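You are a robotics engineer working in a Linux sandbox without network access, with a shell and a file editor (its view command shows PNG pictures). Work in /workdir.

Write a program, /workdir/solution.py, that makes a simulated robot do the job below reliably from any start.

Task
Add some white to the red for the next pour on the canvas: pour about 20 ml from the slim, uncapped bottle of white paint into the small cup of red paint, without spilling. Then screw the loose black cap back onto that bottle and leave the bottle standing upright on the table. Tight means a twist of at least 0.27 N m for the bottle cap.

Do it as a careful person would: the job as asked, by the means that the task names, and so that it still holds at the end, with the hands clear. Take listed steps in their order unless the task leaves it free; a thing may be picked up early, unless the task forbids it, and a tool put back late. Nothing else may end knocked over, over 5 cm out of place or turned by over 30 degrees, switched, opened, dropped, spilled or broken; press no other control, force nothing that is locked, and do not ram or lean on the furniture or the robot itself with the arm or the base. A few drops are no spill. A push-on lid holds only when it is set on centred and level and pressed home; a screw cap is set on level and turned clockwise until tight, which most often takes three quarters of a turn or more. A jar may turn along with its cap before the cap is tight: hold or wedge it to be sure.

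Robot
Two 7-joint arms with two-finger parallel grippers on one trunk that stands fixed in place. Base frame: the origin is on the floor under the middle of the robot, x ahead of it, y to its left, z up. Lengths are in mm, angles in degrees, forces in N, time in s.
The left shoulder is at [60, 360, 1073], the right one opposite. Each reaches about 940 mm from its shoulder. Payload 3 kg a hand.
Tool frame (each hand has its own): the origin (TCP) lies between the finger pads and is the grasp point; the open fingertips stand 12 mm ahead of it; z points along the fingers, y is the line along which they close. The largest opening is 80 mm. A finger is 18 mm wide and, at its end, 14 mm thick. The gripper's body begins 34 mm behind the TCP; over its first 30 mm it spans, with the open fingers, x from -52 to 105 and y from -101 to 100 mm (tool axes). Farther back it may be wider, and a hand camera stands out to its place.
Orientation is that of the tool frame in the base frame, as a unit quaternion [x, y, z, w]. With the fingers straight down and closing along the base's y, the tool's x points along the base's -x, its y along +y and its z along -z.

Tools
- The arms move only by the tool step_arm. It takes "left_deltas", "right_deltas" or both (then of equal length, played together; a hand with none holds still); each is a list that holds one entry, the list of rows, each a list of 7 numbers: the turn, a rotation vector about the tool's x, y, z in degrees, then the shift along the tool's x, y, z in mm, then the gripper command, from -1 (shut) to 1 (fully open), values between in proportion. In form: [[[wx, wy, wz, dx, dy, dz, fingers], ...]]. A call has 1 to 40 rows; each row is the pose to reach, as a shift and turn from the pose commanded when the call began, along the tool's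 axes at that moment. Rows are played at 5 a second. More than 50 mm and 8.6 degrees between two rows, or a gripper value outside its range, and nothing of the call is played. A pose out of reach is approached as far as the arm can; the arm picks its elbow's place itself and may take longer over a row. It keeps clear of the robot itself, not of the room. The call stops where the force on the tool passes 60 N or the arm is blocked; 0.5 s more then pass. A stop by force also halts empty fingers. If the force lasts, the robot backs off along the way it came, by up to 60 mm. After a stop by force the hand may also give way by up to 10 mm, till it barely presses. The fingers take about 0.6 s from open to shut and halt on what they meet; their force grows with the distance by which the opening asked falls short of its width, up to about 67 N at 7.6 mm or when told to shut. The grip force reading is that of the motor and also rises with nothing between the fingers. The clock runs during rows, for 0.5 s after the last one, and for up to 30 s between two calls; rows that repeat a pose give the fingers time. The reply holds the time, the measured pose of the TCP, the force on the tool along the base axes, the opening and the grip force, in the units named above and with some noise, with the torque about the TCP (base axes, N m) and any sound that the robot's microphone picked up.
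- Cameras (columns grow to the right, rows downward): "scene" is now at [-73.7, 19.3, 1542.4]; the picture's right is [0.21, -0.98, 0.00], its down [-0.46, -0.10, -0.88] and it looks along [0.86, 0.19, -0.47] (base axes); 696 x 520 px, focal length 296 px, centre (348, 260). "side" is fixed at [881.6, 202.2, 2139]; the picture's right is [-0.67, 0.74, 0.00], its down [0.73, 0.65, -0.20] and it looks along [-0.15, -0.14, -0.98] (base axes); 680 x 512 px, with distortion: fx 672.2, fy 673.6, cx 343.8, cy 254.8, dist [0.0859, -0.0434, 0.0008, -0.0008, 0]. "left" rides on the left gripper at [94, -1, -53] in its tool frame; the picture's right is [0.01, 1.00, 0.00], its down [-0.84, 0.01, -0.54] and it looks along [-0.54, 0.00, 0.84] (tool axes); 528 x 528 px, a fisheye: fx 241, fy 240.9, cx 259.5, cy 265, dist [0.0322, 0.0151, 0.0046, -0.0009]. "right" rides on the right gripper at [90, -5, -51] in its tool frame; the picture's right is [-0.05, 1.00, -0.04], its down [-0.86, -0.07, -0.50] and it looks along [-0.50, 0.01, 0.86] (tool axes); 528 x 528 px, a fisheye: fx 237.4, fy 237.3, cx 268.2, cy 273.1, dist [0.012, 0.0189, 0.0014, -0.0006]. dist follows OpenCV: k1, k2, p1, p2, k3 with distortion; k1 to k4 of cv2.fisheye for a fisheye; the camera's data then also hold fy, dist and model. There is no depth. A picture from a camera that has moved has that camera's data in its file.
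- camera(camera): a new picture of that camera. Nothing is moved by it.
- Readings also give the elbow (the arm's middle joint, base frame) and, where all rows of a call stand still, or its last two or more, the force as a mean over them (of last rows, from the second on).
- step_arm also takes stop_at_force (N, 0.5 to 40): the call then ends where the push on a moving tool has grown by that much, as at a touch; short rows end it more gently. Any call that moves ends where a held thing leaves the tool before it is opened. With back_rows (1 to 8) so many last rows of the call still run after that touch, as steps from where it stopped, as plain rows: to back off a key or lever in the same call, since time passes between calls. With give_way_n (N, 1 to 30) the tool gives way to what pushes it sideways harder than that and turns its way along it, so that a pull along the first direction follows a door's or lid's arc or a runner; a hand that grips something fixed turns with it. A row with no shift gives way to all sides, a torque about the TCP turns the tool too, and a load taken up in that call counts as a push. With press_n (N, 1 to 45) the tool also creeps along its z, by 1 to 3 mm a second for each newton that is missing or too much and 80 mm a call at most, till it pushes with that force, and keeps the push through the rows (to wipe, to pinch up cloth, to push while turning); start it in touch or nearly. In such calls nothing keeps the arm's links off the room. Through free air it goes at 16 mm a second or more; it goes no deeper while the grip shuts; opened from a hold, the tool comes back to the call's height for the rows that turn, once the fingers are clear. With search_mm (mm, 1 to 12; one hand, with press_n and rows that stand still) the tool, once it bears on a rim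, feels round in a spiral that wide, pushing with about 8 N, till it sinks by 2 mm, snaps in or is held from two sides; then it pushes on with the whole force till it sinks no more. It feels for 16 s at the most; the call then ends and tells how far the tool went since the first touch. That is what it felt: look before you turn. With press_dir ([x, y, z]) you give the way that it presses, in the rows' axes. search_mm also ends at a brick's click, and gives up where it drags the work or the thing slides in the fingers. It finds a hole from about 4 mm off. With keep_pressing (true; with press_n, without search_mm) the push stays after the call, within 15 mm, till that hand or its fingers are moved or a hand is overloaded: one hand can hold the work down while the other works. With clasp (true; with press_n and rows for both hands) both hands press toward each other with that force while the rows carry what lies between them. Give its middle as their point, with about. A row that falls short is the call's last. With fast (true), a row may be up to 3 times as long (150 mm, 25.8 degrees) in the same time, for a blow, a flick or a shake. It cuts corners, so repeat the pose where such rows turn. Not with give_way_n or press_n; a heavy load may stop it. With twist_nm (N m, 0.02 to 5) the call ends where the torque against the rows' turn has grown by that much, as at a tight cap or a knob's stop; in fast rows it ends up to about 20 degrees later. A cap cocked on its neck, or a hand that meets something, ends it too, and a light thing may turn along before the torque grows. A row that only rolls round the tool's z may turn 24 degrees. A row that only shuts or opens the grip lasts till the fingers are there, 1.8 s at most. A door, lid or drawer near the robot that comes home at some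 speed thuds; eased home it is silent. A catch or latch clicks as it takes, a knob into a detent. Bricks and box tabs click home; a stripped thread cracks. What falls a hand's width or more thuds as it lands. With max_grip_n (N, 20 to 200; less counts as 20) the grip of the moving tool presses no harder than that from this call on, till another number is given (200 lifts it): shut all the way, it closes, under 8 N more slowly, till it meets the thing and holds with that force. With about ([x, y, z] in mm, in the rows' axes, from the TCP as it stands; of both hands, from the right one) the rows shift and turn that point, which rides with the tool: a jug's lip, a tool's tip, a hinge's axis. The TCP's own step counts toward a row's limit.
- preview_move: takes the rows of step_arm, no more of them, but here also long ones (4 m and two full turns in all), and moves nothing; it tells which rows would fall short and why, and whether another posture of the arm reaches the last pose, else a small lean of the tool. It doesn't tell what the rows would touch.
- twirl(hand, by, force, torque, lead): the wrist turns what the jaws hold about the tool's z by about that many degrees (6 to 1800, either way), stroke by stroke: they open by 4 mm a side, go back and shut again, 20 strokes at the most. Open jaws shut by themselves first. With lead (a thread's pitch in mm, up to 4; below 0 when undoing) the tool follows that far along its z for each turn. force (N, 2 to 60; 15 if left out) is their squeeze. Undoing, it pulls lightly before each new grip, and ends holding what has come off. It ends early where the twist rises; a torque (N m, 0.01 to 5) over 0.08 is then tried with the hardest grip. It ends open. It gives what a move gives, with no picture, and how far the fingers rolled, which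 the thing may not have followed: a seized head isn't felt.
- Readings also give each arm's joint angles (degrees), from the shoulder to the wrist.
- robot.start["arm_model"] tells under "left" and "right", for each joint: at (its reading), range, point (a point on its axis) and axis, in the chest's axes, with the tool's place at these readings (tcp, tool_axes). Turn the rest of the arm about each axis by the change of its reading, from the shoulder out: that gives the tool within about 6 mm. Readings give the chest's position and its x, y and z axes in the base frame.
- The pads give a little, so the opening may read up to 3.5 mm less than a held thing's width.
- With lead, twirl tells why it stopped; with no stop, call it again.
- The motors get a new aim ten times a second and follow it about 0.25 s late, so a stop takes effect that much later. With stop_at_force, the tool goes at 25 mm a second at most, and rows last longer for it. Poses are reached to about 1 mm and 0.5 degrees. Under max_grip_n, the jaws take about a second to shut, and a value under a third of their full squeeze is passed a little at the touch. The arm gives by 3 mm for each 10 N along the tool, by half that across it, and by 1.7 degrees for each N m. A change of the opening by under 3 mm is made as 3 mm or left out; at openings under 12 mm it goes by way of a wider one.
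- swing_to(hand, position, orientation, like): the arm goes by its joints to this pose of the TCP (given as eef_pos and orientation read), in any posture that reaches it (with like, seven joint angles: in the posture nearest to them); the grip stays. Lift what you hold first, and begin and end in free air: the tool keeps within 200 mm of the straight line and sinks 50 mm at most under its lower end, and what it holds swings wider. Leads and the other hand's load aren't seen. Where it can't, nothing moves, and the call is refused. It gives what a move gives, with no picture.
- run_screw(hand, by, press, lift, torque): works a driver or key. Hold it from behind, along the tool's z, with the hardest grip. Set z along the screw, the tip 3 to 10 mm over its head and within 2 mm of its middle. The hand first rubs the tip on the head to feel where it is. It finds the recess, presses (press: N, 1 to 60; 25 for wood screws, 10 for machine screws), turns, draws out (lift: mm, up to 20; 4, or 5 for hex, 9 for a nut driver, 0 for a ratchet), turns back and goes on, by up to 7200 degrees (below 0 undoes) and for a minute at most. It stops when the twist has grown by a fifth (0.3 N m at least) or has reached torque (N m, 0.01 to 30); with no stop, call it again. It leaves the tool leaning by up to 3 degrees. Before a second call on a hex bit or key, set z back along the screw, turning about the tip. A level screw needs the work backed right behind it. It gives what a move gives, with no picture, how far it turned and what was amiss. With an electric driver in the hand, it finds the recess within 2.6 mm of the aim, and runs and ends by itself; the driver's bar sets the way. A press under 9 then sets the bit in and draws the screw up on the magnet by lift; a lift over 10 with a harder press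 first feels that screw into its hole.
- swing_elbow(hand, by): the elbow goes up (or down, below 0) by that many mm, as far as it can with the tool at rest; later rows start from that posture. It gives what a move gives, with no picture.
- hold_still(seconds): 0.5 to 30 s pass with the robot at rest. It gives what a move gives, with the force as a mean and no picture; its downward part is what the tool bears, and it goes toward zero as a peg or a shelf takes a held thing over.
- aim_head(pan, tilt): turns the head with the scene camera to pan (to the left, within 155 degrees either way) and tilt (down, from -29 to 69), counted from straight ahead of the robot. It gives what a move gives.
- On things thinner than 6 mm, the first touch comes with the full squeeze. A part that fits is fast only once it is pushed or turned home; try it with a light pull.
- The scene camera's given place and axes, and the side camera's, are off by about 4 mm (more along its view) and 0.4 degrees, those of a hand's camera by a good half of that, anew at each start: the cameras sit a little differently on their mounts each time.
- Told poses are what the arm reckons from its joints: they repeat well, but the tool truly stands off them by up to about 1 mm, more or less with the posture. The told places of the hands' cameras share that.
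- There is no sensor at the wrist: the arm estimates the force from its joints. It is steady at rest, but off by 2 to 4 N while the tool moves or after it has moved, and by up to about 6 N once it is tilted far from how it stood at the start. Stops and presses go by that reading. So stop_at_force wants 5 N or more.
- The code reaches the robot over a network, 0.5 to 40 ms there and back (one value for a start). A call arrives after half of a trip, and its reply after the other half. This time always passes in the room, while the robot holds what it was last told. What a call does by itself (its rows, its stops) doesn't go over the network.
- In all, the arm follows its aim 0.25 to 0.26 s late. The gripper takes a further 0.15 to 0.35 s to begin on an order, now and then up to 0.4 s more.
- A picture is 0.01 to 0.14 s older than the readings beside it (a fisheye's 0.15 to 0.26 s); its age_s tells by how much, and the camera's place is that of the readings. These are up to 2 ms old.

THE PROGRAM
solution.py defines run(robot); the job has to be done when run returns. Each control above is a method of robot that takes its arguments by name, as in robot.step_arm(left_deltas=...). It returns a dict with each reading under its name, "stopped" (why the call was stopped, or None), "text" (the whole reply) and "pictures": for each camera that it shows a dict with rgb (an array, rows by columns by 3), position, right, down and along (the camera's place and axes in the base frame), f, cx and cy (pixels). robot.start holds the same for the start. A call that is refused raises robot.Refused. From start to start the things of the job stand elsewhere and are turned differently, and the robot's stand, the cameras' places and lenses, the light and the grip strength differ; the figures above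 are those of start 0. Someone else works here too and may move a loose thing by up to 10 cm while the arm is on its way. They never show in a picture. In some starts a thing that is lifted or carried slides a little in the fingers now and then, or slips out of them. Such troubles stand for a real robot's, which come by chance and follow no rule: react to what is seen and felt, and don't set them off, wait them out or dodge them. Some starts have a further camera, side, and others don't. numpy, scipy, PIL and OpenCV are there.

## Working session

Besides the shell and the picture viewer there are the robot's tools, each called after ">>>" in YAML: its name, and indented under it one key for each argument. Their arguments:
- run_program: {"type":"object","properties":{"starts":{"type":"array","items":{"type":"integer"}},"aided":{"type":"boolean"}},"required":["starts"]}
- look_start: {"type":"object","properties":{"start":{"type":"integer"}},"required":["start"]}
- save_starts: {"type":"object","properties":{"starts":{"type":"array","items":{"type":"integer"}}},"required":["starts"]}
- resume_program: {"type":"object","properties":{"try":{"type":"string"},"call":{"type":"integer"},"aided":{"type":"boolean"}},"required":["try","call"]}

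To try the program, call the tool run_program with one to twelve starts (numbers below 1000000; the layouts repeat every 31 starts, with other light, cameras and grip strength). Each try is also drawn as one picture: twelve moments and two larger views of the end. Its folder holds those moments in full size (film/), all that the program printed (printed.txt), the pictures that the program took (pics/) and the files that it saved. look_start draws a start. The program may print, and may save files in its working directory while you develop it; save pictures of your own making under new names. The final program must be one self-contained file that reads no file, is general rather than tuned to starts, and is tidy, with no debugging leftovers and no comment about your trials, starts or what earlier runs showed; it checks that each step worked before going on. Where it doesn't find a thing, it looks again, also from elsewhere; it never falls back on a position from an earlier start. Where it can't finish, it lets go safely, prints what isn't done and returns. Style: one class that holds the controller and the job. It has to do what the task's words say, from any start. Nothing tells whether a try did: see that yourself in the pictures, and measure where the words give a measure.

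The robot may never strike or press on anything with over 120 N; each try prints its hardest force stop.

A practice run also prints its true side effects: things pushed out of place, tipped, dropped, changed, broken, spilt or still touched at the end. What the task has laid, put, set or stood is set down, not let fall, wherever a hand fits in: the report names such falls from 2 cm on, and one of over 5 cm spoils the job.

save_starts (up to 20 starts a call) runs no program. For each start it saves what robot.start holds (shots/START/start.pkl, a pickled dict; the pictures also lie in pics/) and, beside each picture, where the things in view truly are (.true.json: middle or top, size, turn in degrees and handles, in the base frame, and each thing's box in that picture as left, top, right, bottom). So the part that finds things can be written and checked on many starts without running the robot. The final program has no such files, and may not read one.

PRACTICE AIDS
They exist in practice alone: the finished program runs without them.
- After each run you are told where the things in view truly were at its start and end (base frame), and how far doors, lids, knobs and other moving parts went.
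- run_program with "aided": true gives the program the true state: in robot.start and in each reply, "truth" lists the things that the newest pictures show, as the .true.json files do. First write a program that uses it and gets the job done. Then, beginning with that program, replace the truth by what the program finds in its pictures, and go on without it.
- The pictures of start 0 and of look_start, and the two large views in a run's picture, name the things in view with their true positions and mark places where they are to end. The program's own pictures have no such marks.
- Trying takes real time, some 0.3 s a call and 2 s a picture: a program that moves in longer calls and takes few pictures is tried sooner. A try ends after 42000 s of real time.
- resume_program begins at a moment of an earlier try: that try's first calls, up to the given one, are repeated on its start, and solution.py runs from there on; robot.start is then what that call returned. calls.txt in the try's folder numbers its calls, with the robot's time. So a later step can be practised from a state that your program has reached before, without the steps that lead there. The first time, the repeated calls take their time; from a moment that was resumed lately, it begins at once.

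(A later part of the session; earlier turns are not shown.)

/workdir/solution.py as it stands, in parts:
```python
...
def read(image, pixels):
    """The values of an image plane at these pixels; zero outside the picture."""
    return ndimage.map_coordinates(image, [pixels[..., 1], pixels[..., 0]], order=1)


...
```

```bash
cd /workdir && cat src/n_look.py src/q_cap.py
```

```text
    # ------------------------------------------------------------ looking

    def look(self, camera, wait=0.5, shots=1):
        """A view from the camera once all is at rest; several shots are averaged against the grain."""
        self.call("hold_still", seconds=wait)
        pictures = [self.call("camera", camera=camera)["pictures"][camera] for _ in range(shots)]
        view = make_view({**pictures[-1], "rgb": np.mean([picture["rgb"] for picture in pictures], 0)})
        if camera in HANDS:
            (place, tool), gap = self.pose(camera), self.gap(camera)
            if self.camera_offsets.get(camera) is None and gap > 78:
                self.camera_offsets[camera] = camera_offset(seen_from(view, place, tool), gap)
            if self.camera_offsets.get(camera) is not None:
                view.place = view.place + tool @ self.camera_offsets[camera]
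            view.valid = clear_sight(seen_from(view, place, tool), gap)
        if camera not in self.colour_casts:
            self.colour_casts[camera] = colour_cast(view)
        add_planes(view, self.colour_casts[camera])
        return view

    def look_around(self, aside):
        """Views of the table's front from both hands and, last, from the head."""
        views = []
        for hand, places in (("left", [[600, 290, 1100]]), ("right", [[660, -40, 1080], [600, -230, 1080]])):
            for place in places:
                self.hover(hand, np.add(place, aside))
                views.append(self.look(hand))
            self.park(hand)
        self.call("aim_head", pan=4, tilt=40)
        return views + [self.look("scene")]

    def survey(self):
        """Find the cup, the bottle and the cap, and see what else is on the table."""
        def feet(step, heights):
            return grid(np.arange(610, 1000, step), np.arange(-350, 540, step), heights).reshape(-1, 3)

        spots = feet(4, [0])
        doubts = sum((apart(spots, place) < 40 for place in self.doubted), np.zeros(len(spots)))
        for aside in ([0, 0, 0], [-50, 90, -30], [60, -80, -30]):
            views = self.look_around(aside)
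            cup, cup_score = find_cup(views, feet(6, [self.table] if self.table else TABLE_HEIGHTS))
            bottle, bottle_score = find_bottle(views, spots[doubts < 2] + cup[2] * UP, 6)
            if min(cup_score, bottle_score) > 0.21:
                break
            doubts[:] = 0
        else:
            raise RuntimeError(f"the {'bottle' if cup_score > 0.21 else 'cup'} isn't to be seen standing")
        self.table = self.table or cup[2]
        self.cup, self.bottle = self.on_table(cup), self.on_table(bottle)
        self.map_table(views)
        if not self.cap_on:
            self.find_cap()
            self.park("right")

    def on_table(self, place):
        return np.array([place[0], place[1], self.table])

    def correct_table(self, height):
        self.table = height
        for places in (self.bottle, self.cup, self.cap, self.free_spots):
            if places is not None:
                places[..., 2] = height

    def behind_edge(self, places):
        return (places - self.edge[0]) @ self.edge[1]

    def map_table(self, views):
        """Note the other paint cups, the covered parts of the table, and the spots that are free."""
        cells = grid(np.arange(560, 1100, 5), np.arange(-420, 560, 5), [self.table])[:, :, 0]
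        self.edge = front_edge(views[:-1], self.table)
        inside = self.behind_edge(cells)
        others = (inside > 25) & (apart(cells, self.bottle) > 50) & (apart(cells, self.cup) > 60)
        covered = ndimage.binary_opening(unlike_table(views, cells)[0] & others)
        tall = ndimage.binary_opening(unlike_table(views, cells + 35 * UP)[1] & others, np.ones((7, 7)))
        free = (5 * ndimage.distance_transform_edt(~covered & ~tall) > 45) & (inside > 55)
        free &= (cells[..., 0] < 840) & (np.abs(cells[..., 1]) < 270)
        sparse = cells[::3, ::3]
        self.clutter = [(x, y, self.table + 95, 12) for x, y, _ in sparse[tall[::3, ::3]]]
        self.covered_spots = cells[covered]
        self.free_spots = np.vstack([sparse[free[::3, ::3]], self.bottle])

    def find_cap(self):
        """Look for the cap from above: first where it was, then along the table's front.

        Sightings add up. Where it isn't clearly seen lying flat, it is looked for on its side in all the views.
        """
        areas = SEARCH_AREAS if self.cap is None else [self.cap, *SEARCH_AREAS]
        self.cap, self.cap_axis, best, sightings, views = None, None, 0.25, [], []
        for area in map(self.on_table, areas):
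            bearing, shoulder = self.bearing("right", area), self.on_table(self.arms["right"].points[0])
            above = shoulder + min(apart(area, shoulder) - 60, 670) * heading(bearing) + 250 * UP
            if self.play("right", self.line("right", above, down_tool(bearing), 45, 8)):
                raise RuntimeError("the right hand met something on its way over the table")
            views.append(self.look("right", shots=3))
            top, score, _ = find_disc(views[-1], area + CAP_HEIGHT * UP, 170)
            if self.on_open_table(top):
                sightings.append((top, score))
                total = 0.15 + sum(sure - 0.15 for place, sure in sightings if apart(place, top) < 6)
                if total > best:
                    self.cap, best = self.on_table(top), total
            if best > 0.38:
                return
        cells = grid(np.arange(580, 930), np.arange(-460, 200), [self.table])[:, :, 0]
        place, axis, score = find_wheel(views, cells, self.on_open_table(cells))
        if score > 0.62:
            self.cap, self.cap_axis = place, axis

    def on_open_table(self, places):
        """Whether these places are on the table and beside the bottle."""
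        return (self.behind_edge(places) > 0) & (apart(places, self.bottle) > 38)

    def sight_bottle(self, hand, strict=True):
        """Check from the level hand that the bottle stands where it is thought to, and refine that place."""
        view = self.look(hand)
        fits = [find_bottle([view], self.bottle + grid(steps, steps, [0]), tries)
                for steps, tries in (([0], 1), ([-4, 0, 4], 1), (np.arange(-108, 109, 4), 3))]
        foot, score = max(fits, key=lambda fit: fit[1] - 0.2 * (apart(fit[0], self.bottle) > 12))
        near = apart(foot, self.bottle) < 20
        if near and score > 0.35:
            self.bottle = self.on_table(foot)
        elif strict and not (near and score > 0.15):
            raise RuntimeError("the bottle doesn't stand where it was seen")

    def see_cap(self, view, guess, span, held=False):
        """The middle of the cap's rim in the hand's frame, near the guess; None where it isn't seen."""
        rim = guess
        for stage in (((6, span, 7, 0), (1.5, 0.5, 0.5, 1)), ((6, 3, 1, 0), (0.5, 0.25, 0.25, 1))):
            wires = cap_wires(view.place[2] - rim[2], held)
            pose, score = match_wires([view], wires, [guess[0], *rim[1:], 0], [stage], faint=0.06, dark_inside=True)
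            rim = pose[:3]
        return rim if score > 0.5 else None

    def see_mouth(self, hand, spans, view=None):
        """The mouth and the lean of the bottle between the fingers, in the hand's frame; None where it isn't seen."""
        view = seen_from(view or self.look(hand), *self.hand_frame(hand))
        if self.cap_on:
            rim = self.see_cap(view, self.mouth - CAP_HOME * UP, spans[1])
            return None if rim is None else (rim + CAP_HOME * UP, 0.0)
        stages = [((*spans, 0), (2, 0.7, 0.7, 1)), ((2, 0.5, 1, 4), (1, 0.5, 0.5, 2)),
                  ((0.5, 0.25, 0.25, 1), (0.25, 0.25, 0.25, 0.5))]
        fits = []
        for change in (0, 4, -4, 8, -8):
            fits.append(match_wires([view], bottle_wires(), [*self.mouth, self.lean + change], stages))
            if fits[-1][1] > 0.55:
                break
        pose, score = max(fits, key=lambda fit: fit[1])
        return (pose[:3], pose[3]) if score > 0.45 else None

    # ------------------------------------------------------------ capping

    def close_bottle(self):
        """Screw the cap onto the bottle with the right hand."""
        self.steady_bottle()
        for _ in range(8):
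            if not self.cap_on and self.take_cap():
                if not self.holder:
                    self.park("right")
                    self.hold_bottle()
                if self.from_above([self.bottle])[0] < -3:
                    self.move_bottle("screw")
                self.seat_cap()
            if self.cap_on and self.tighten_cap():
                return
        raise RuntimeError("the cap didn't go on")

    def steady_bottle(self):
        """Have the left hand hold the bottle on the table, out of the way of the lying cap."""
        self.hold_bottle()
        if not self.cap_on:
            if self.cap is not None and self.plan_cap_grasp("right", self.cap, alone=True).lean:
                self.cap_room = WIDE_ROOM
            self.move_bottle("wait")

    def make_room(self):
        """Take the bottle farther from the lying cap or, where that has been done, take the left hand away."""
        if self.holder and self.cap_room == WIDE_ROOM:
            self.let_go()
        else:
            self.park("right")
            self.cap_room = WIDE_ROOM
            self.steady_bottle()

    def holds_cap(self, hand):
        return self.opening[hand] == 0 and abs(self.gap(hand) - 2 * CAP_RADIUS) < 4

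    def carry_cap(self, hand, place, tool=None, step=30.0):
        """Move the hand. Returns whether the cap is still in it."""
        self.play(hand, self.line(hand, place, tool, step, 6))
        if self.holds_cap(hand) and self.off_aim(hand, (place, self.aim[hand][1]))[0] > 8:
            raise RuntimeError(f"the {hand} hand didn't get where it was sent with the cap")
        return self.holds_cap(hand)

    def feel_table(self, hand, place, tool):
        """Lower the hand till it, or the cap in it, meets the table. Returns whether it did."""
        self.settle(hand, place + (FINGER_AHEAD + CAP_HEIGHT + 8) * UP, tool)
        return self.touch_down(hand, CAP_HEIGHT + 23) and self.pose(hand)[0][2] < self.table + FINGER_AHEAD + 10

    def pinch_cap(self, plan):
        """Feel for the table round the cap, and shut the right hand lightly on it. Returns whether it has it."""
        tool, self.cap_lean, self.opening["right"] = down_tool(plan.yaw, plan.lean), plan.lean, 56.0
        if self.feel_table("right", self.cap, tool):
            self.settle("right", np.array([*self.cap[:2], self.pose("right")[0][2] + CAP_AHEAD - FINGER_AHEAD]), tool)
            self.fingers("right", 0, LIGHT_GRIP)
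        return self.holds_cap("right")

    def take_cap(self):
        """Pick up the cap. Returns whether the right hand holds it by its top, fingers straight down.

        A cap that lies too far off, on its side or upturned is instead put right for the next call.
        """
        self.rise("right", OVERHEAD)
        self.opening["right"] = 80.0
        self.find_cap()
        if self.cap is None:
            raise RuntimeError("the cap isn't to be seen")
        plan = self.plan_cap_grasp("right", self.cap) if self.cap_axis is None else self.plan_cap_tip()
        if plan.merit < -3:
            self.make_room()
            return False
        self.move("right", self.over_cap("right", self.cap), down_tool(plan.yaw, plan.lean))
        self.move("right", self.cap + 120 * UP)
        if self.cap_axis is not None:
            self.tip_cap_over(plan)
            return False
        top, score, upturned = find_disc(self.look("right", shots=2), self.cap + CAP_HEIGHT * UP, 15)
        if score < 0.25:
            return False
        self.cap = self.on_table(top)
        if self.pinch_cap(plan) and plan.lean and self.draw_cap_near():
            return False
        if not (self.holds_cap("right") and self.carry_cap("right", self.cap + 120 * UP, step=15)
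                and self.carry_cap("right", self.over_cap("right", self.cap))):
            self.fingers("right", 56)
            return False
        if plan.lean:
            self.put_cap_down("right")
        elif upturned:
            self.turn_cap_over()
        return not (plan.lean or upturned)

    def tip_cap_over(self, plan):
        """Tip the cap that stands on its side so far that it settles on one of its faces."""
        if self.pinch_cap(plan):
            self.lay_cap("right", plan.tipped, [])
        self.fingers("right", 56)

    def draw_cap_near(self):
        """Move the cap to a handier spot, so low that it can't fall far. Returns whether the way was clear for it."""
        self.rise("right", LOW_CARRY)
        plan = self.plan_cap_rest("right", self.cap_lean)
        path = self.line("right", plan.place + LOW_CARRY * UP, down_tool(plan.yaw, plan.lean), 10, 10)
        slack, room, _ = self.rate("right", [self.joints("right")], [path], self.posts_round_cap())
        if (self.merit(slack, room + 5)[0] < -3
                or any((apart(place, self.covered_spots) < CAP_RADIUS).any() for place, _ in path)):
            return False
        self.lay_cap("right", plan, [])
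        return True

    def put_cap_down(self, hand):
        self.rise(hand, OVERHEAD)
        plan = self.plan_cap_rest(hand, self.cap_lean)
        self.lay_cap(hand, plan, [self.over_cap(hand, plan.place), plan.place + 120 * UP])

    def lay_cap(self, hand, plan, stops):
        """Carry the cap by way of these stops, feel it down onto the table and let go."""
        tool, self.cap = down_tool(plan.yaw, plan.lean), plan.place
        if all(self.carry_cap(hand, stop, tool) for stop in [*stops, self.cap + LOW_CARRY * UP]):
            self.feel_table(hand, self.cap, tool)
            self.release(hand)
        self.fingers(hand, 56)

    def turn_cap_over(self):
        """The left hand takes the upturned cap out of the right one by its top, and puts it down the right way up."""
        if self.holder:
            self.clear_hand(self.release_bottle())
        place, giving = self.on_table([self.edge[0][0] + 40, 0]) + HANDOVER_HEIGHT * UP, down_tool(-90, -90)
        lean, across = self.plan_cap_rest("left").lean, giving[:, 2]
        taking = giving @ turn([1, -1, 0], 180) @ turn([0, 1, 0], -lean)
        if self.carry_cap("right", place - 200 * across, down_tool(0)) and self.carry_cap("right", place, giving):
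            try:
                self.opening["left"] = 56.0
                self.move("left", place + STAND_OFF * across, taking)
                self.settle("left", self.pose("right")[0] + (2 * CAP_AHEAD - CAP_HEIGHT) * across, taking)
                self.fingers("left", 0, LIGHT_GRIP)
            finally:
                idle, self.cap_lean = ("right", lean) if self.holds_cap("left") else ("left", 0)
                self.fingers(idle, 56)
                self.shift("right", -200 * across, step=25)
            self.move("right", place - 330 * across, down_tool(0))
            self.carry_cap("left", place + STAND_OFF * across, down_tool(0))
        self.let_go()

    def seat_cap(self):
        """Centre the held cap over the neck by the left hand's camera, and feel it down onto it."""
        self.check_grip()
        place, frame = self.hand_frame("left")
        mouth, tool = place + frame @ self.mouth, down_tool(self.grip_yaw + STROKE / 2)
        aim = mouth + (CAP_HEIGHT + 7) * UP
        if not (self.carry_cap("right", mouth + (OVERHEAD - BOTTLE_HEIGHT) * UP, tool)
                and self.carry_cap("right", aim, step=12)):
            return
        for _ in range(2):
            view = seen_from(self.look("left"), *self.hand_frame("left"))
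            rim = self.see_cap(view, self.mouth + 6 * UP, 6, held=True)
            if rim is not None:
                aim = self.pose("right")[0] + frame @ ((self.mouth + 4 * UP - rim) * [0.6, 1, 1])
                self.settle("right", aim, tool)
        self.touch_down("right", CAP_SEATED + 12)
        self.fingers("right", 0)
        if aim[2] - self.pose("right")[0][2] < CAP_SEATED:
            self.play("right", [self.aim["right"]] * 5, press_n=8, search_mm=5)
            self.aim["right"] = self.pose("right")
        self.cap_on = aim[2] - self.pose("right")[0][2] > CAP_SEATED
        if self.holds_cap("right") and not self.cap_on:
            raise RuntimeError("the cap doesn't sink onto the neck")

    def tighten_cap(self):
        """Turn the cap stroke by stroke. Returns whether it is both tight and all the way down."""
        place = self.pose("right")[0]
        if self.opening["right"] > 0:
            origin, frame = self.hand_frame("left")
            place, self.opening["right"] = origin + frame @ self.mouth + 6 * UP, 46.0
            self.move("right", place + (OVERHEAD - BOTTLE_HEIGHT) * UP, down_tool(self.grip_yaw + STROKE / 2))
        tight = False
        for stroke in range(11):
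            self.move("right", place, down_tool(self.grip_yaw + STROKE / 2), step=15, swing=8)
            reply = self.call("twirl", hand="right", by=STROKE, lead=3, force=20 if stroke < 4 else 55,
                              torque=TIGHT if stroke < 8 else JUST_TIGHT)
            self.aim["right"], self.opening["right"] = self.pose("right"), 46.0
            tight = "torque asked for" in (reply["stopped"] or "")
            if tight:
                break
            place = place - min(0.5, max(0, 3 - 0.5 * stroke)) * UP
        self.clear_hand("right")
        rim = self.see_cap(seen_from(self.look("left"), *self.hand_frame("left")), self.mouth - CAP_SEATED * UP, 5)
        self.cap_on = rim is not None
        return tight and self.cap_on and self.mouth[2] - rim[2] > CAP_HOME - 1.5

    # ------------------------------------------------------------ the whole

    def leave_bottle(self):
        """Let go of the bottle and see that it stays standing."""
        if self.holder:
            hand = self.release_bottle()
            self.back_off(hand)
            self.sight_bottle(hand)
        self.let_go()

    def do(self):
        """Go through the steps. After a setback the hands let go, the table is surveyed anew and the step repeated."""
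        steps = [("pouring the white paint", self.pour), ("screwing the cap on", self.close_bottle),
                 ("seeing the capped bottle stand", self.leave_bottle)]
        for attempt in range(ATTEMPTS):
            try:
                if attempt:
                    self.let_go()
                self.survey()
                while steps:
                    steps[0][1]()
                    steps.pop(0)
                print(f"Done: about {self.poured:.0f} ml poured, the cap is tight and the bottle stands.")
                return
            except (RuntimeError, self.robot.Refused) as setback:
                print(f"Setback in {steps[0][0]}: {setback}")
        try:
            self.let_go()
        except (RuntimeError, self.robot.Refused) as setback:
            print(f"The hands couldn't be cleared: {setback}")
        print("Not done: " + ", ".join(name for name, _ in steps) + f" (about {self.poured:.0f} ml poured).")


def run(robot):
    PaintJob(robot).do()
```

```bash
cd /workdir && sed -i 's/        if score > 0.62:/        if score > (0.47 if self.cap is None else 0.62):/' src/n_look.py && cat src/*.py > solution.py && awk 'length>120{print FILENAME": "FNR}' solution.py; python -c "import ast;ast.parse(open('solution.py').read())" && python -m pyflakes solution.py 2>&1 | head; cat src/a_base.py src/b_const.py src/m_job.py
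```

```text
python3.13: No module named pyflakes
"""Pour about 20 ml of white paint into the cup of red paint, then screw the cap onto the bottle.

Lengths are in mm, angles in degrees and volumes in ml. Places are in the base frame unless they
are said to be in a tool frame.
"""
from types import SimpleNamespace

import cv2
import numpy as np
from scipy import ndimage
from scipy.optimize import least_squares
from scipy.spatial.transform import Rotation

UP = np.array([0.0, 0.0, 1.0])
HANDS = ("left", "right")

# The robot
PAD_CORNER = (7.15, 9.35, -3.45)  # the seam between pad and finger: tool x, depth behind the pad's face, tool z
FINGER_AHEAD = 12.0
STRAIGHT_ELBOW = 28.0
HAND_BALLS = np.array(
    [(x, side * y, z, radius) for side in (-1, 1) for x, y, z, radius in
     [(0, 47, 2, 12), (0, 55, -14, 13), (0, 64, -27, 14), (0, 83, -54, 24), (0, 75, -78, 30), (0, 42, -64, 32),
      (45, 45, -120, 26)]]
    + [(0, 0, -64, 32), (-35, 0, -58, 21), (95, 0, -62, 25), (60, 0, -85, 20), (0, 0, -120, 48),
       (0, 0, -165, 50), (0, 0, -215, 55)], float)

# The things, at their usual size
TABLE_HEIGHTS, TABLE_THICKNESS = (790.0, 800.0, 810.0), 35.0  # its top is looked for round these heights
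BOTTLE_RADIUS, BOTTLE_HEIGHT, LABEL_TOP, NECK_RADIUS = 26.7, 152.0, 92.0, 11.5
PAINT_RADIUS = 25.5  # of the paint's surface in the bottle
ML_PER_MM = np.pi * PAINT_RADIUS ** 2 / 1000
CUP_RADIUS, CUP_FOOT_RADIUS, CUP_HEIGHT = 35.0, 25.5, 52.5
CAP_RADIUS, CAP_HEIGHT = 14.8, 15.4
CAP_SEATED, CAP_HOME = 10.0, 12.9  # how far the cap's rim lies under the mouth: set on, and screwed down

# The job
DOSE, SHORTFALL = 20.0, 3.0
USUAL_LEVEL, USUAL_ONSET, DEGREES_PER_MM = 34.0, 93.7, 0.38  # the tilt at which paint enters the neck, by its level
ML_PER_DEGREE, FLOW_TIME = 4.5, 5.5  # what runs out in this many seconds for each degree of tilt
TIGHT, JUST_TIGHT = 0.45, 0.3  # N m: the twist that is aimed at, and the least that will do where the pads slip
GRIP_HEIGHT, GRIP_PITCH, GRIP_OPENING = 59.0, 4.0, 40.0
LIGHT_GRIP, FULL_GRIP = 20, 200  # N: the limit for carrying the thin cap, and no limit
USUAL_MOUTH = (BOTTLE_HEIGHT - GRIP_HEIGHT) * UP
STAND_OFF, LOW_CARRY, CARRY_HEIGHT, OVERHEAD, HANDOVER_HEIGHT = 90.0, 50.0, 80.0, 210.0, 300.0
LOOK_TILT, LAST_TILT = 60.0, 112.0
NARROW_ROOM, WIDE_ROOM = 110.0, 200.0
SEARCH_AREAS = [(800, -180), (780, -290), (800, -60), (740, 80), (900, -200)]  # they cover the right hand's reach
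CAP_AHEAD = 16.0  # how far the held cap's far face lies ahead of the TCP
STROKE = 70.0
ATTEMPTS = 14


# ---------------------------------------------------------------- the job

class PaintJob:
    """The controller and the job. A step that can't be done raises RuntimeError."""

    def __init__(self, robot):
        self.robot = robot
        self.state = dict(robot.start)
        self.arms = {hand: make_arm(robot.start, hand) for hand in HANDS}
        self.aim = {hand: self.pose(hand) for hand in HANDS}
        self.opening = {hand: 80.0 for hand in HANDS}
        self.camera_offsets, self.colour_casts = {}, {}

        self.table, self.table_readings = None, []  # the height of its top, and what close looks have told of it
        self.edge = None  # a point on its front edge, and the direction onto it
        self.bottle = self.cup = self.cap = None  # the middles of their feet, where they last stood
        self.clutter = []  # upright cylinders (x, y, top, radius)
        self.covered_spots = self.free_spots = None
        self.doubted = []  # places at which the bottle was seen, but not got hold of

        self.holder = None  # the hand that holds the bottle
        self.wrist_side = self.grip_yaw = None
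        self.mouth, self.lean = USUAL_MOUTH, 0.0  # the held bottle's place and forward lean in the hand's frame
        self.lifted = False
        self.first_levels = {}  # of the paint in the bottle, by the height that they were seen from
        self.portions = 0
        self.poured, self.gauged = 0.0, False  # what has run out, and whether the level has been read since
        self.cap_room = NARROW_ROOM  # how far from the lying cap the bottle has to stand
        self.cap_axis = None  # its azimuth, where the cap stands on its side
        self.cap_lean = 0  # at which the hand that has the cap holds it level
        self.cap_on = False

    # ------------------------------------------------------------ moving

    def call(self, control, **arguments):
        reply = getattr(self.robot, control)(**arguments)
        self.state.update(reply)
        return reply

    def pose(self, hand):
        return (np.array(self.state[hand + "_eef_pos"]),
                Rotation.from_quat(self.state[hand + "_orientation"]).as_matrix())

    def hand_frame(self, hand):
        """The TCP, and axes that point ahead, to the left and up while the hand holds the bottle upright."""
        place, tool = self.pose(hand)
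        return place, tool @ level_tool(0).T

    def joints(self, hand):
        return np.array(self.state[hand + "_joint angles"])

    def gap(self, hand):
        return self.state[hand + "_finger_gap"]

    def off_aim(self, hand, pose):
        """How far the hand stands from a pose, in mm and in degrees."""
        place, tool = self.pose(hand)
        return np.linalg.norm(place - pose[0]), np.degrees(Rotation.from_matrix(tool.T @ pose[1]).magnitude())

    def play(self, hand, poses, **options):
        """Go through the poses, a row each. Returns why the motion stopped early, or None."""
        for first in range(0, len(poses), 40):
            chunk = poses[first:first + 40]
            origin, axes = self.aim[hand]
            rows = [[*np.degrees(Rotation.from_matrix(axes.T @ tool).as_rotvec()).tolist(),
                     *(axes.T @ (place - origin)).tolist(), float(self.opening[hand]) / 40 - 1]
                    for place, tool in chunk]
            stopped = self.call("step_arm", **{hand + "_deltas": [rows]}, **options)["stopped"]
            shift, angle = self.off_aim(hand, chunk[-1])
            self.aim[hand] = self.pose(hand) if stopped or shift > 2.5 or angle > 1.2 else chunk[-1]
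            if stopped:
                return stopped
        return None

    def line(self, hand, place, tool, step, swing):
        origin, axes = self.aim[hand]
        twist = Rotation.from_matrix(axes.T @ (axes if tool is None else tool)).as_rotvec()
        count = int(max(np.linalg.norm(place - origin) / step, np.degrees(np.linalg.norm(twist)) / swing)) + 1
        shares = np.convolve(np.ones(count), np.ones(min(count, 3))).cumsum()
        return [(origin + s * (place - origin), axes @ Rotation.from_rotvec(s * twist).as_matrix())
                for s in shares / shares[-1]]

    def follow(self, hand, poses):
        """Play poses that lead through free air."""
        stopped = self.play(hand, poses)
        shift, angle = self.off_aim(hand, poses[-1])
        if stopped or shift > 8 or angle > 3:
            raise RuntimeError(f"the {hand} hand didn't get where it was sent ({stopped or 'out of reach'})")

    def move(self, hand, place, tool=None, step=35.0, swing=6.0):
        self.follow(hand, self.line(hand, place, tool, step, swing))

    def shift(self, hand, by, step=35.0):
        self.move(hand, self.aim[hand][0] + by, step=step)

    def settle(self, hand, place, tool):
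        """Go to a pose, and take out what the arm misses it by."""
        self.move(hand, place, tool, step=15)
        for _ in range(3):
            if self.off_aim(hand, (place, tool))[0] < 0.6:
                break
            self.play(hand, [(self.aim[hand][0] + 0.8 * (place - self.pose(hand)[0]), tool)])

    def touch_down(self, hand, depth):
        """Lower the hand till it meets something, by this much at most. Returns whether it did."""
        place, tool = self.aim[hand]
        steps = np.linspace(0, depth, int(depth / 2) + 2)[1:]
        return self.play(hand, [(place - s * UP, tool) for s in steps], stop_at_force=6) is not None

    def swing(self, hand, place, tool, posture):
        reply = self.call("swing_to", hand=hand, position=place.tolist(), like=posture.tolist(),
                          orientation=Rotation.from_matrix(tool).as_quat().tolist())
        self.aim[hand] = self.pose(hand)
        if reply["stopped"] or self.off_aim(hand, (place, tool))[0] > 10:
            raise RuntimeError(f"the {hand} arm didn't get where it was swung ({reply['stopped']})")

    def fingers(self, hand, opening, force=FULL_GRIP):
        self.opening[hand] = min(opening, 80.0)
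        self.play(hand, [self.aim[hand]] * 2, max_grip_n=force)

    def release(self, hand):
        """Open a little, by stages, so that nothing that clings to a pad is flung."""
        for opening in self.gap(hand) + np.array([4, 7.5, 11, 16]):
            self.fingers(hand, opening)

    def hover(self, hand, place, yaw=0.0):
        """Bring the empty hand to a place high over the table, fingers down."""
        arm, place, tool = self.arms[hand], np.array(place, float), down_tool(yaw)
        if self.aim[hand][1][2, 2] < -0.7:
            self.move(hand, place, tool, step=45, swing=8)
        else:
            posture, _ = arm_reach(arm, np.array([[0.0, 0, 0, 110, 0, 70, 0]]), place[None], tool[None])
            self.swing(hand, place, tool, posture[0])

    def rise(self, hand, height):
        """Go straight up, unless the hand is that high over the table already."""
        missing = self.table + height - self.aim[hand][0][2]
        if missing > 5:
            self.play(hand, self.line(hand, self.aim[hand][0] + missing * UP, None, 30, 6))

    def park(self, hand):
        self.hover(hand, [500, 420 * self.arms[hand].mirror, 1130])

    # ------------------------------------------------------------ planning

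    def posts(self, *names):
        """The named things and the clutter, as upright cylinders."""
        sizes = {"bottle": (BOTTLE_HEIGHT + 5, BOTTLE_RADIUS), "cup": (CUP_HEIGHT, CUP_RADIUS),
                 "cap": (CAP_HEIGHT, CAP_RADIUS)}
        return self.clutter + [(*getattr(self, name)[:2], self.table + sizes[name][0], sizes[name][1])
                               for name in names if getattr(self, name) is not None]

    def bearing(self, hand, place):
        return azimuth(place - self.arms[hand].points[0])

    def level_posture(self, hand, place, side):
        """A rough posture for level fingers; side tells which way the wrist is bent."""
        base = -self.arms[hand].mirror * self.bearing(hand, place)
        return np.array([base + 10 * side, 45, 0, 100, -125 * side, 60, -25 * side])

    def down_posture(self, hand, place, yaw):
        mirror, bearing = self.arms[hand].mirror, self.bearing(hand, place)
        return np.array([-mirror * bearing, 35, 0, 80, 0, 65, mirror * (yaw - bearing)])

    def rate(self, hand, postures, paths, posts):
        """For each path of poses: its least slack in the joints, its least room, and its first posture."""
        arm, joints = self.arms[hand], np.array(postures, float)
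        slack = room = np.full(len(paths), 999.0)
        first = None
        for poses in zip(*paths):
            joints, spare = arm_reach(arm, joints, np.array([p[0] for p in poses]), np.array([p[1] for p in poses]))
            first = joints if first is None else first
            balls = arm_balls(arm, joints)
            over_table = (balls[..., 2] - balls[..., 3]).min(1) - self.table
            slack = np.minimum(slack, spare)
            room = np.minimum(room, np.where(over_table < 0, over_table, room_left(balls, posts)))
        return slack, room, first

    @staticmethod
    def merit(slack, room):
        """Above zero for a path that can be taken; it rises with both margins till they are ample."""
        return np.minimum(np.minimum(1.5 * (slack - 7), room - 3), 25)

    def plan_grasp(self, hand, side):
        """The best way for level fingers to come at the bottle."""
        bends = np.arange(14.0, 92.0, 4.0)
        yaws = self.bearing(hand, self.bottle) + self.arms[hand].mirror * side * bends
        grip = self.bottle + GRIP_HEIGHT * UP
        paths = [[(grip - back * heading(yaw) + lift * UP, level_tool(yaw)) for back, lift in
                  [(STAND_OFF, OVERHEAD), (STAND_OFF, 0), (60, 0), (30, 0), (0, 0), (0, CARRY_HEIGHT)]] for yaw in yaws]
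        slack, room, first = self.rate(hand, [self.level_posture(hand, grip, side)] * len(paths), paths,
                                       self.posts("cup", "cap"))
        merit = self.merit(slack, room)
        best = np.argmax(merit - 0.05 * np.abs(bends - 36))
        return SimpleNamespace(merit=merit[best], hand=hand, side=side, yaw=yaws[best], posture=first[best])

    def pour_pose(self, plan, tilt, lift=0.0):
        """The tool's pose with the bottle tipped by tilt and its lip over the cup."""
        ahead = heading(plan.way)
        upright = turn(UP, plan.yaw) @ turn([0, 1, 0], -self.lean)
        frame = turn(np.cross(UP, ahead), tilt) @ upright
        lip = self.mouth + upright.T @ ahead * NECK_RADIUS
        over_rim = np.interp(tilt, [0, 45, 70, 85, 100], [190, 108, 58, 38, 33]) + plan.lift + lift
        short = np.interp(tilt, [0, LOOK_TILT], [80, 6])
        return self.cup + (CUP_HEIGHT + over_rim) * UP - short * ahead - frame @ lip, frame @ level_tool(0)

    def plan_pour(self, side):
        """The best way for the left hand to tip the bottle so that its own camera looks into the cup."""
        bearing = self.bearing("left", self.cup)
        plans = [SimpleNamespace(yaw=bearing + side * bend, way=bearing + side * bend - slant, tilt=0.0,
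                                 lift=max(0, slant - 70), cost=0.05 * abs(bend - 38) + 0.4 * (slant - 50))
                 for bend in range(18, 64, 5) for slant in (50, 56, 62, 70, 80)]
        paths = [[self.pour_pose(plan, tilt) for tilt in np.linspace(0, LAST_TILT, 9)] for plan in plans]
        slack, room, _ = self.rate("left", [self.level_posture("left", self.cup, side)] * len(paths), paths,
                                   self.posts("cup"))
        for plan, merit in zip(plans, self.merit(slack, room + 10)):
            plan.merit = merit
        return max(plans, key=lambda plan: (plan.merit > 0, plan.merit - plan.cost))

    def from_above(self, spots):
        """The merit of bringing the right hand straight down over a bottle on each of these spots."""
        paths = [[(spot + lift * UP, down_tool(0)) for lift in (OVERHEAD, BOTTLE_HEIGHT)] for spot in spots]
        slack, _, _ = self.rate("right", [self.down_posture("right", spot, 0) for spot in spots], paths, [])
        return self.merit(slack, np.inf)

    def from_the_side(self, hand, side, spots, posts):
        """For each spot, the merit and the yaw of the best way for the level hand to hold the bottle there."""
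        yaws = self.bearing(hand, spots)[:, None] + self.arms[hand].mirror * side * np.array([38, 22, 54])
        paths = [[(spot + (GRIP_HEIGHT + lift) * UP - back * heading(yaw), level_tool(yaw))
                  for back, lift in [(0, CARRY_HEIGHT), (0, 0), (45, 0), (STAND_OFF, 0)]]
                 for spot, choices in zip(spots, yaws) for yaw in choices]
        slack, room, _ = self.rate(hand, [self.level_posture(hand, path[0][0], side) for path in paths], paths, posts)
        merit = self.merit(slack, room - 10).reshape(yaws.shape)
        return merit.max(1), yaws[np.arange(len(spots)), merit.argmax(1)]

    def plan_stand(self, hand, side, purpose):
        """The best free spot for this hand to stand the bottle on.

        The purpose is to "screw" the cap on there, to "wait" while the cap is picked up, or to "regrasp" the
        bottle with the left hand. A spot that also suits the screwing is preferred.
        """
        spots = self.free_spots[apart(self.free_spots, self.cup) > 90]
        if not len(spots):
            raise RuntimeError("there is no free spot on the table to stand the bottle on")
        screwing, posts = self.from_above(spots), self.posts("cup")
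        merits = [screwing] if purpose == "screw" else []
        if purpose != "screw" and self.cap is not None:
            spare = apart(spots, self.cap) - (self.cap_room if purpose == "wait" else 50)
            merits.append(np.maximum(0.4 * spare, 0.03 * spare))
            posts += [(*self.cap[:2], self.table + (400 if purpose == "wait" else CAP_HEIGHT), 25)]
        if purpose == "regrasp":
            merits.append(self.from_the_side("left", 1, spots, posts)[0])
        merit, yaws = self.from_the_side(hand, side, spots, posts)
        merit = np.min(merits + [merit], 0)
        both = np.minimum(merit, screwing)
        cost = np.abs(spots[:, 1]) / 100 + np.maximum(90 - self.behind_edge(spots), 0) / 10
        best = np.argmax(np.where(both > 0, both + 50, merit) - cost)
        return SimpleNamespace(merit=merit[best], spot=spots[best], yaw=yaws[best])

    def plan_hold(self):
        """The best grasp for the left hand, with all that it is to do with the bottle in mind."""
        plans = [self.plan_grasp("left", side) for side in (1, -1)]
        for plan in plans:
            plan.merit = min(plan.merit, self.plan_pour(plan.side).merit,
                             self.plan_stand("left", plan.side, "screw").merit)
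            if plan.merit > 3:
                return plan
        return max(plans, key=lambda plan: plan.merit)

    def posts_round_cap(self):
        """What the hand that has the cap must keep clear of, the arm that holds the bottle included."""
        balls = arm_balls(self.arms["left"], self.joints("left")[None])[0, :-2] if self.holder else []
        return self.posts("bottle", "cup") + [(x, y, z + radius, radius) for x, y, z, radius in balls]

    def over_cap(self, hand, place):
        """Where the hand begins its way down to a cap at this place."""
        return place + OVERHEAD * UP - 30 * heading(self.bearing(hand, place))

    def rate_cap_grasps(self, hand, place, options, posts):
        """The merit of coming down on a cap at this place with each of these (yaw, lean)."""
        stops = (self.over_cap(hand, place), place + 120 * UP, place + 60 * UP, place + CAP_HEIGHT * UP)
        paths = [[(stop, down_tool(*option)) for stop in stops] for option in options]
        slack, room, _ = self.rate(hand, [self.down_posture(hand, place, yaw) for yaw, _ in options], paths, posts)
        return self.merit(slack, room + 5)

    def plan_cap_grasp(self, hand, place, fixed_lean=None, alone=False):
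        """The best yaw and lean for the hand to come down on a cap; it leans only where it must to reach."""
        bearing = self.bearing(hand, place)
        ways = [(range(-90, 166, 15), [0]), ((-30, 0, 30), (10, 18))]
        if hand == "right":
            ways.append(((-155, 155), (-15, -25, -35)))
        options = [(bearing + yaw, lean) for yaws, leans in ways for yaw in yaws for lean in leans
                   if fixed_lean in (None, lean)]
        merit, costs = self.rate_cap_grasps(hand, place, options, [] if alone else self.posts_round_cap()), []
        for yaw, lean in options:
            tips = place + 35 * heading(np.array([yaw - 90, yaw + 90]))[:, None]
            crowding = 25 - apart(tips, self.covered_spots).min(initial=25)
            costs.append(0.03 * abs(yaw - 45) + crowding + (18 + 0.3 * abs(lean) if lean else 0))
        best = np.argmax(np.where(merit > 0, merit - costs, merit - 100))
        return SimpleNamespace(merit=merit[best], place=place, yaw=options[best][0], lean=options[best][1])

    def plan_cap_tip(self):
        """For a cap on its side: the best way to take it across its axis, with the way to put it down tipped over."""
        posts = self.posts_round_cap()
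        options = [((self.cap_axis + half + skew + 185) % 360 - 185, skew, *leans)
                   for half in (0, 180) for skew in (0, -12, 12) for leans in ((0, -42), (16, -26), (21, -16))]
        taking, leaving = (self.rate_cap_grasps("right", self.cap, [(way[0], way[end]) for way in options], posts)
                           for end in (2, 3))
        merit = np.minimum(taking, leaving)
        best = np.argmax(np.where(merit > 0, np.minimum(merit, 12) - [abs(way[1]) for way in options], merit - 100))
        yaw, _, lean, last_lean = options[best]
        return SimpleNamespace(merit=merit[best], yaw=yaw, lean=lean,
                               tipped=SimpleNamespace(place=self.cap, yaw=yaw, lean=last_lean))

    def plan_cap_rest(self, hand, lean=None):
        """The best way for this hand to put the cap down so that the right hand can come straight down on it."""
        def worth(plan):
            again = self.plan_cap_grasp("right", plan.place)
            merit = min(plan.merit, again.merit, 12)
            return merit > 0, not again.lean, merit - apart(plan.place, self.cap) / 100 - abs(plan.lean) / 10

        spots = self.free_spots[(apart(self.free_spots, self.bottle) > 105) & (apart(self.free_spots, self.cup) > 90)]
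        plans = [self.plan_cap_grasp(hand, spot, lean) for spot in [self.cap, *spots[::len(spots) // 50 + 1]]]
        plans = [plan for plan in plans if plan.merit > -3]
        if not plans:
            raise RuntimeError("there is no room to put the cap down")
        return max(plans, key=worth)
```

```bash
cd /workdir && cat src/o_bottle.py src/p_pour.py
```

```text
    # ------------------------------------------------------------ handling the bottle

    def hold_bottle(self):
        """Get the bottle into the left hand. One that stands awkwardly for it is moved first."""
        if self.holder:
            return
        plan = self.plan_hold()
        if plan.merit <= 0:
            fetch = max((self.plan_grasp(hand, side) for hand in HANDS for side in (1, -1) if not self.holds_cap(hand)),
                        key=lambda fetch: min(fetch.merit, self.plan_stand(fetch.hand, fetch.side, "regrasp").merit))
            self.take_bottle(fetch)
            self.move_bottle("regrasp")
            self.let_go()
            plan = self.plan_hold()
        self.take_bottle(plan)

    def take_bottle(self, plan):
        if plan.merit < -3:
            raise RuntimeError("no hand can get at the bottle and on to the cup")
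        hand, ahead = plan.hand, heading(plan.yaw)
        self.wrist_side, self.grip_yaw = plan.side, plan.yaw
        self.swing(hand, self.bottle + (GRIP_HEIGHT + OVERHEAD) * UP - STAND_OFF * ahead, level_tool(plan.yaw),
                   plan.posture)
        self.shift(hand, (130 - OVERHEAD) * UP)
        found_again = any(apart(place, self.bottle) < 15 for place in self.doubted)
        self.doubted.append(self.bottle)
        for back in (STAND_OFF, 55, 0):
            self.sight_bottle(hand, strict=not found_again)
            self.move(hand, self.bottle + GRIP_HEIGHT * UP - back * ahead, step=20)
        self.grip_bottle(hand)
        self.doubted.clear()

    def grip_bottle(self, hand):
        """Centre the open hand on the standing bottle and close it."""
        self.mouth, self.lean = USUAL_MOUTH, 0.0
        seen = self.see_mouth(hand, (10, 6, 8))
        if seen is None:
            raise RuntimeError("the bottle isn't between the fingers")
        place, frame = self.hand_frame(hand)
        mouth = place + frame @ seen[0]
        self.table_readings.append(mouth[2] - BOTTLE_HEIGHT)
        self.correct_table(np.median(self.table_readings))
        self.settle(hand, place + frame @ np.clip(seen[0] - USUAL_MOUTH, [-12, -8, -5], 12), level_tool(self.grip_yaw))
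        if hand == "left" and not self.gauged:
            self.gauge_paint(mouth)
        self.fingers(hand, GRIP_OPENING)
        self.holder = hand
        self.check_grip()
        place, frame = self.hand_frame(hand)
        self.bottle = self.on_table(place + frame @ self.mouth)

    def check_grip(self, view=None):
        """Follow the bottle's place in the fingers. In a view of the tipped bottle, only a clear slide counts."""
        if self.gap(self.holder) < GRIP_OPENING + 4:
            raise RuntimeError("the bottle isn't in the fingers")
        seen = self.see_mouth(self.holder, (8, 0.7, 8) if view else (14, 0.7, 16), view)
        if np.linalg.norm(seen[0] - USUAL_MOUTH) > 14 if seen else view is None:
            raise RuntimeError("the bottle has slid in the fingers")
        if seen and (view is None or np.linalg.norm(seen[0] - self.mouth) > 3):
            self.mouth, self.lean = seen

    def lift_bottle(self):
        if not self.lifted:
            self.lifted = True
            self.shift(self.holder, CARRY_HEIGHT * UP, step=10)
        self.check_grip()

    def stand_bottle(self, spot, yaw, sag=0.0):
        """Carry the bottle to a spot and feel for the table there. It may hang lower than is known by up to sag."""
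        hand, place = self.holder, spot + BOTTLE_HEIGHT * UP - turn(UP, yaw) @ self.mouth
        above = place + (CARRY_HEIGHT + (sag if apart(place, self.aim[hand][0]) > 20 else 0)) * UP
        self.rise(hand, above[2] - self.table)
        self.move(hand, above, level_tool(yaw), step=30)
        self.move(hand, place + (sag + 22) * UP, step=20)
        for _ in range(2):
            touched = self.touch_down(hand, self.aim[hand][0][2] - place[2] + 15)
            if touched and self.pose(hand)[0][2] - place[2] < sag + 8:
                self.bottle, self.grip_yaw, self.lifted = spot, yaw, False
                return
        self.move(hand, above, step=20)
        raise RuntimeError("the bottle didn't come down on the table")

    def give_way(self, spot):
        """Keep the right hand away from the spot. With the cap it goes along the table, and so stays over it."""
        def too_near():
            return apart(spot, self.aim["right"][0]) < WIDE_ROOM - 10

        if too_near() and self.holds_cap("right"):
            aside = spot + WIDE_ROOM * np.cross(self.edge[1], UP) + OVERHEAD * UP
            self.play("right", self.line("right", aside, None, 30, 6))
        if too_near():
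            self.park("right")

    def move_bottle(self, purpose):
        """Stand the bottle on the best spot, and keep hold of it there."""
        plan = self.plan_stand(self.holder, self.wrist_side, purpose)
        if self.holder == "left":
            self.give_way(plan.spot)
        self.lift_bottle()
        self.stand_bottle(plan.spot, plan.yaw)
        self.check_grip()
        if np.linalg.norm(self.mouth - USUAL_MOUTH) > 4 or abs(self.lean) > 2.5:
            self.regrip()

    def regrip(self):
        hand = self.release_bottle()
        self.move(hand, self.bottle + GRIP_HEIGHT * UP, step=10)
        self.grip_bottle(hand)

    def release_bottle(self):
        """Open the hand round the standing bottle; a bottle that clings to a pad is gripped and let go anew."""
        hand = self.holder
        for _ in range(4):
            self.release(hand)
            seen = self.see_mouth(hand, (6, 12, 5))
            if seen is None or abs(seen[0][1]) < 4.5:
                break
            self.fingers(hand, GRIP_OPENING)
        self.fingers(hand, 80)
        self.holder, self.lifted, self.mouth, self.lean = None, False, USUAL_MOUTH, 0.0
        return hand

    def back_off(self, hand):
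        place, frame = self.hand_frame(hand)
        self.shift(hand, -np.clip(STAND_OFF - (self.bottle - place) @ frame[:, 0], 0, STAND_OFF) * frame[:, 0], step=15)

    def clear_hand(self, hand):
        """Take the hand away from what it has let go of."""
        if self.opening[hand] < 46:
            self.fingers(hand, 46)
        if self.pose(hand)[1][2, 2] > -0.7:
            self.back_off(hand)
            self.rise(hand, GRIP_HEIGHT + OVERHEAD)
        elif self.table is not None:
            self.rise(hand, OVERHEAD + 15)
        self.opening[hand] = 80.0
        self.park(hand)

    def let_go(self):
        """Set down what the hands hold and take them out of the way."""
        for hand in ("right", "left"):
            if self.holds_cap(hand) and not self.cap_on:
                self.put_cap_down(hand)
            if hand == self.holder:
                if self.lifted and self.gap(hand) > GRIP_OPENING + 4:
                    self.stand_bottle(self.bottle, self.grip_yaw, sag=70)
                self.release_bottle()
            self.clear_hand(hand)

    # ------------------------------------------------------------ pouring

    def pour(self):
        """Pour in portions that rather fall short, till the paint in the bottle has sunk by the dose."""
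        self.hold_bottle()
        while self.poured < DOSE - SHORTFALL:
            if self.portions == 5:
                raise RuntimeError("little paint comes out of the bottle")
            self.lift_bottle()
            plan = self.go_to_cup()
            try:
                self.let_flow(plan, DOSE - self.poured)
            finally:
                self.tip(plan, LOOK_TILT, 8)
                self.call("hold_still", seconds=1.5)
                self.tip(plan, 0, 6)
            self.check_grip()
            self.stand_bottle(self.bottle, self.grip_yaw)
            self.regrip()

    def tip(self, plan, tilt, pace, lift=0.0):
        tilts = np.linspace(plan.tilt, tilt, int(abs(tilt - plan.tilt) / pace) + 2)[1:]
        poses = [self.pour_pose(plan, angle, lift * angle / LOOK_TILT) for angle in tilts]
        plan.tilt = tilt
        self.follow("left", self.line("left", *poses[0], 45, 8.3) + poses[1:])

    def go_to_cup(self):
        """Bring the half-tipped bottle over the cup; it stays high till the cup is seen in its place."""
        for _ in range(3):
            plan = self.plan_pour(self.wrist_side)
            if plan.merit < -3:
                break
            self.move("left", *self.pour_pose(plan, 0), step=30)
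            self.tip(plan, LOOK_TILT, 6, lift=55)
            view = self.look("left")
            self.check_grip(view)
            rim = find_rim(view, self.cup + CUP_HEIGHT * UP, 132)
            if rim is not None and apart(rim, self.cup) < 15:
                self.cup = self.on_table(rim)
                self.move("left", *self.pour_pose(plan, LOOK_TILT), step=20)
                return plan
            self.tip(plan, 0, 6, lift=55)
            if rim is None:
                break
            self.cup = self.on_table(rim)
            rest = self.plan_stand("left", self.wrist_side, "regrasp")
            self.bottle, self.grip_yaw = rest.spot, rest.yaw
        raise RuntimeError("the cup isn't where the bottle can be tipped over it")

    def check_cup(self):
        """See that the cup stands under the bottle's lip."""
        view = self.look("left")
        self.check_grip(view)
        rim = find_rim(view, self.cup + CUP_HEIGHT * UP, 12)
        if rim is None or apart(rim, self.cup) > 9:
            raise RuntimeError("the cup isn't under the bottle")
        return self.on_table(rim)

    def see_neck(self):
        view, (place, frame) = self.look("left"), self.hand_frame("left")
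        return neck_colours(view, place + frame @ self.mouth, frame @ turn([0, 1, 0], self.lean) @ UP)

    def level(self):
        """How high the paint is thought to stand in the upright bottle."""
        return np.median(list(self.first_levels.values()) or USUAL_LEVEL) - self.poured / ML_PER_MM

    def find_onset(self, plan):
        """The tilt at which the paint is half way along the neck, both as its level lets expect and as it is seen."""
        expected = USUAL_ONSET + DEGREES_PER_MM * (USUAL_LEVEL - self.level())
        self.tip(plan, expected - 7.5, 4)
        self.check_cup()
        self.tip(plan, expected - 3.5, 2)
        empty = self.see_neck()
        for tilt in expected + np.arange(-2, 2.3 + 2 * self.portions, 0.7):
            self.tip(plan, tilt, 2)
            filled = filled_share(self.see_neck(), empty)
            if filled > 0.5:
                seen = tilt - 1.2 * (filled - 0.5)
                return seen + np.clip(expected - seen, -1.2, 1.2) / 2
        return expected

    def let_flow(self, plan, wanted):
        """Tip the bottle as far past the onset as the amount needs, and a bit more for each portion that fell short."""
        self.cup = self.check_cup()
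        tilt = self.find_onset(plan) + 0.75 + 0.1 * self.portions ** 2 + wanted / ML_PER_DEGREE
        self.portions, self.gauged = self.portions + 1, False
        self.tip(plan, tilt, 2)
        self.call("hold_still", seconds=FLOW_TIME)
        self.poured += wanted

    def gauge_paint(self, mouth):
        """Read the level from the open hand round the standing bottle, and correct what is thought to be poured."""
        place, levels = self.aim["left"][0], {}
        for height in (16, 8, 0):
            self.move("left", place + height * UP, step=8)
            level = paint_level(self.look("left", shots=2), mouth, self.level(), 6 if self.portions else 15)
            if level is not None:
                levels[height] = level
        drops = [first - levels[height] for height, first in self.first_levels.items() if height in levels]
        if not self.portions:
            self.first_levels = levels
        elif drops:
            self.poured = ML_PER_MM * np.median(drops)
        self.gauged = True
```

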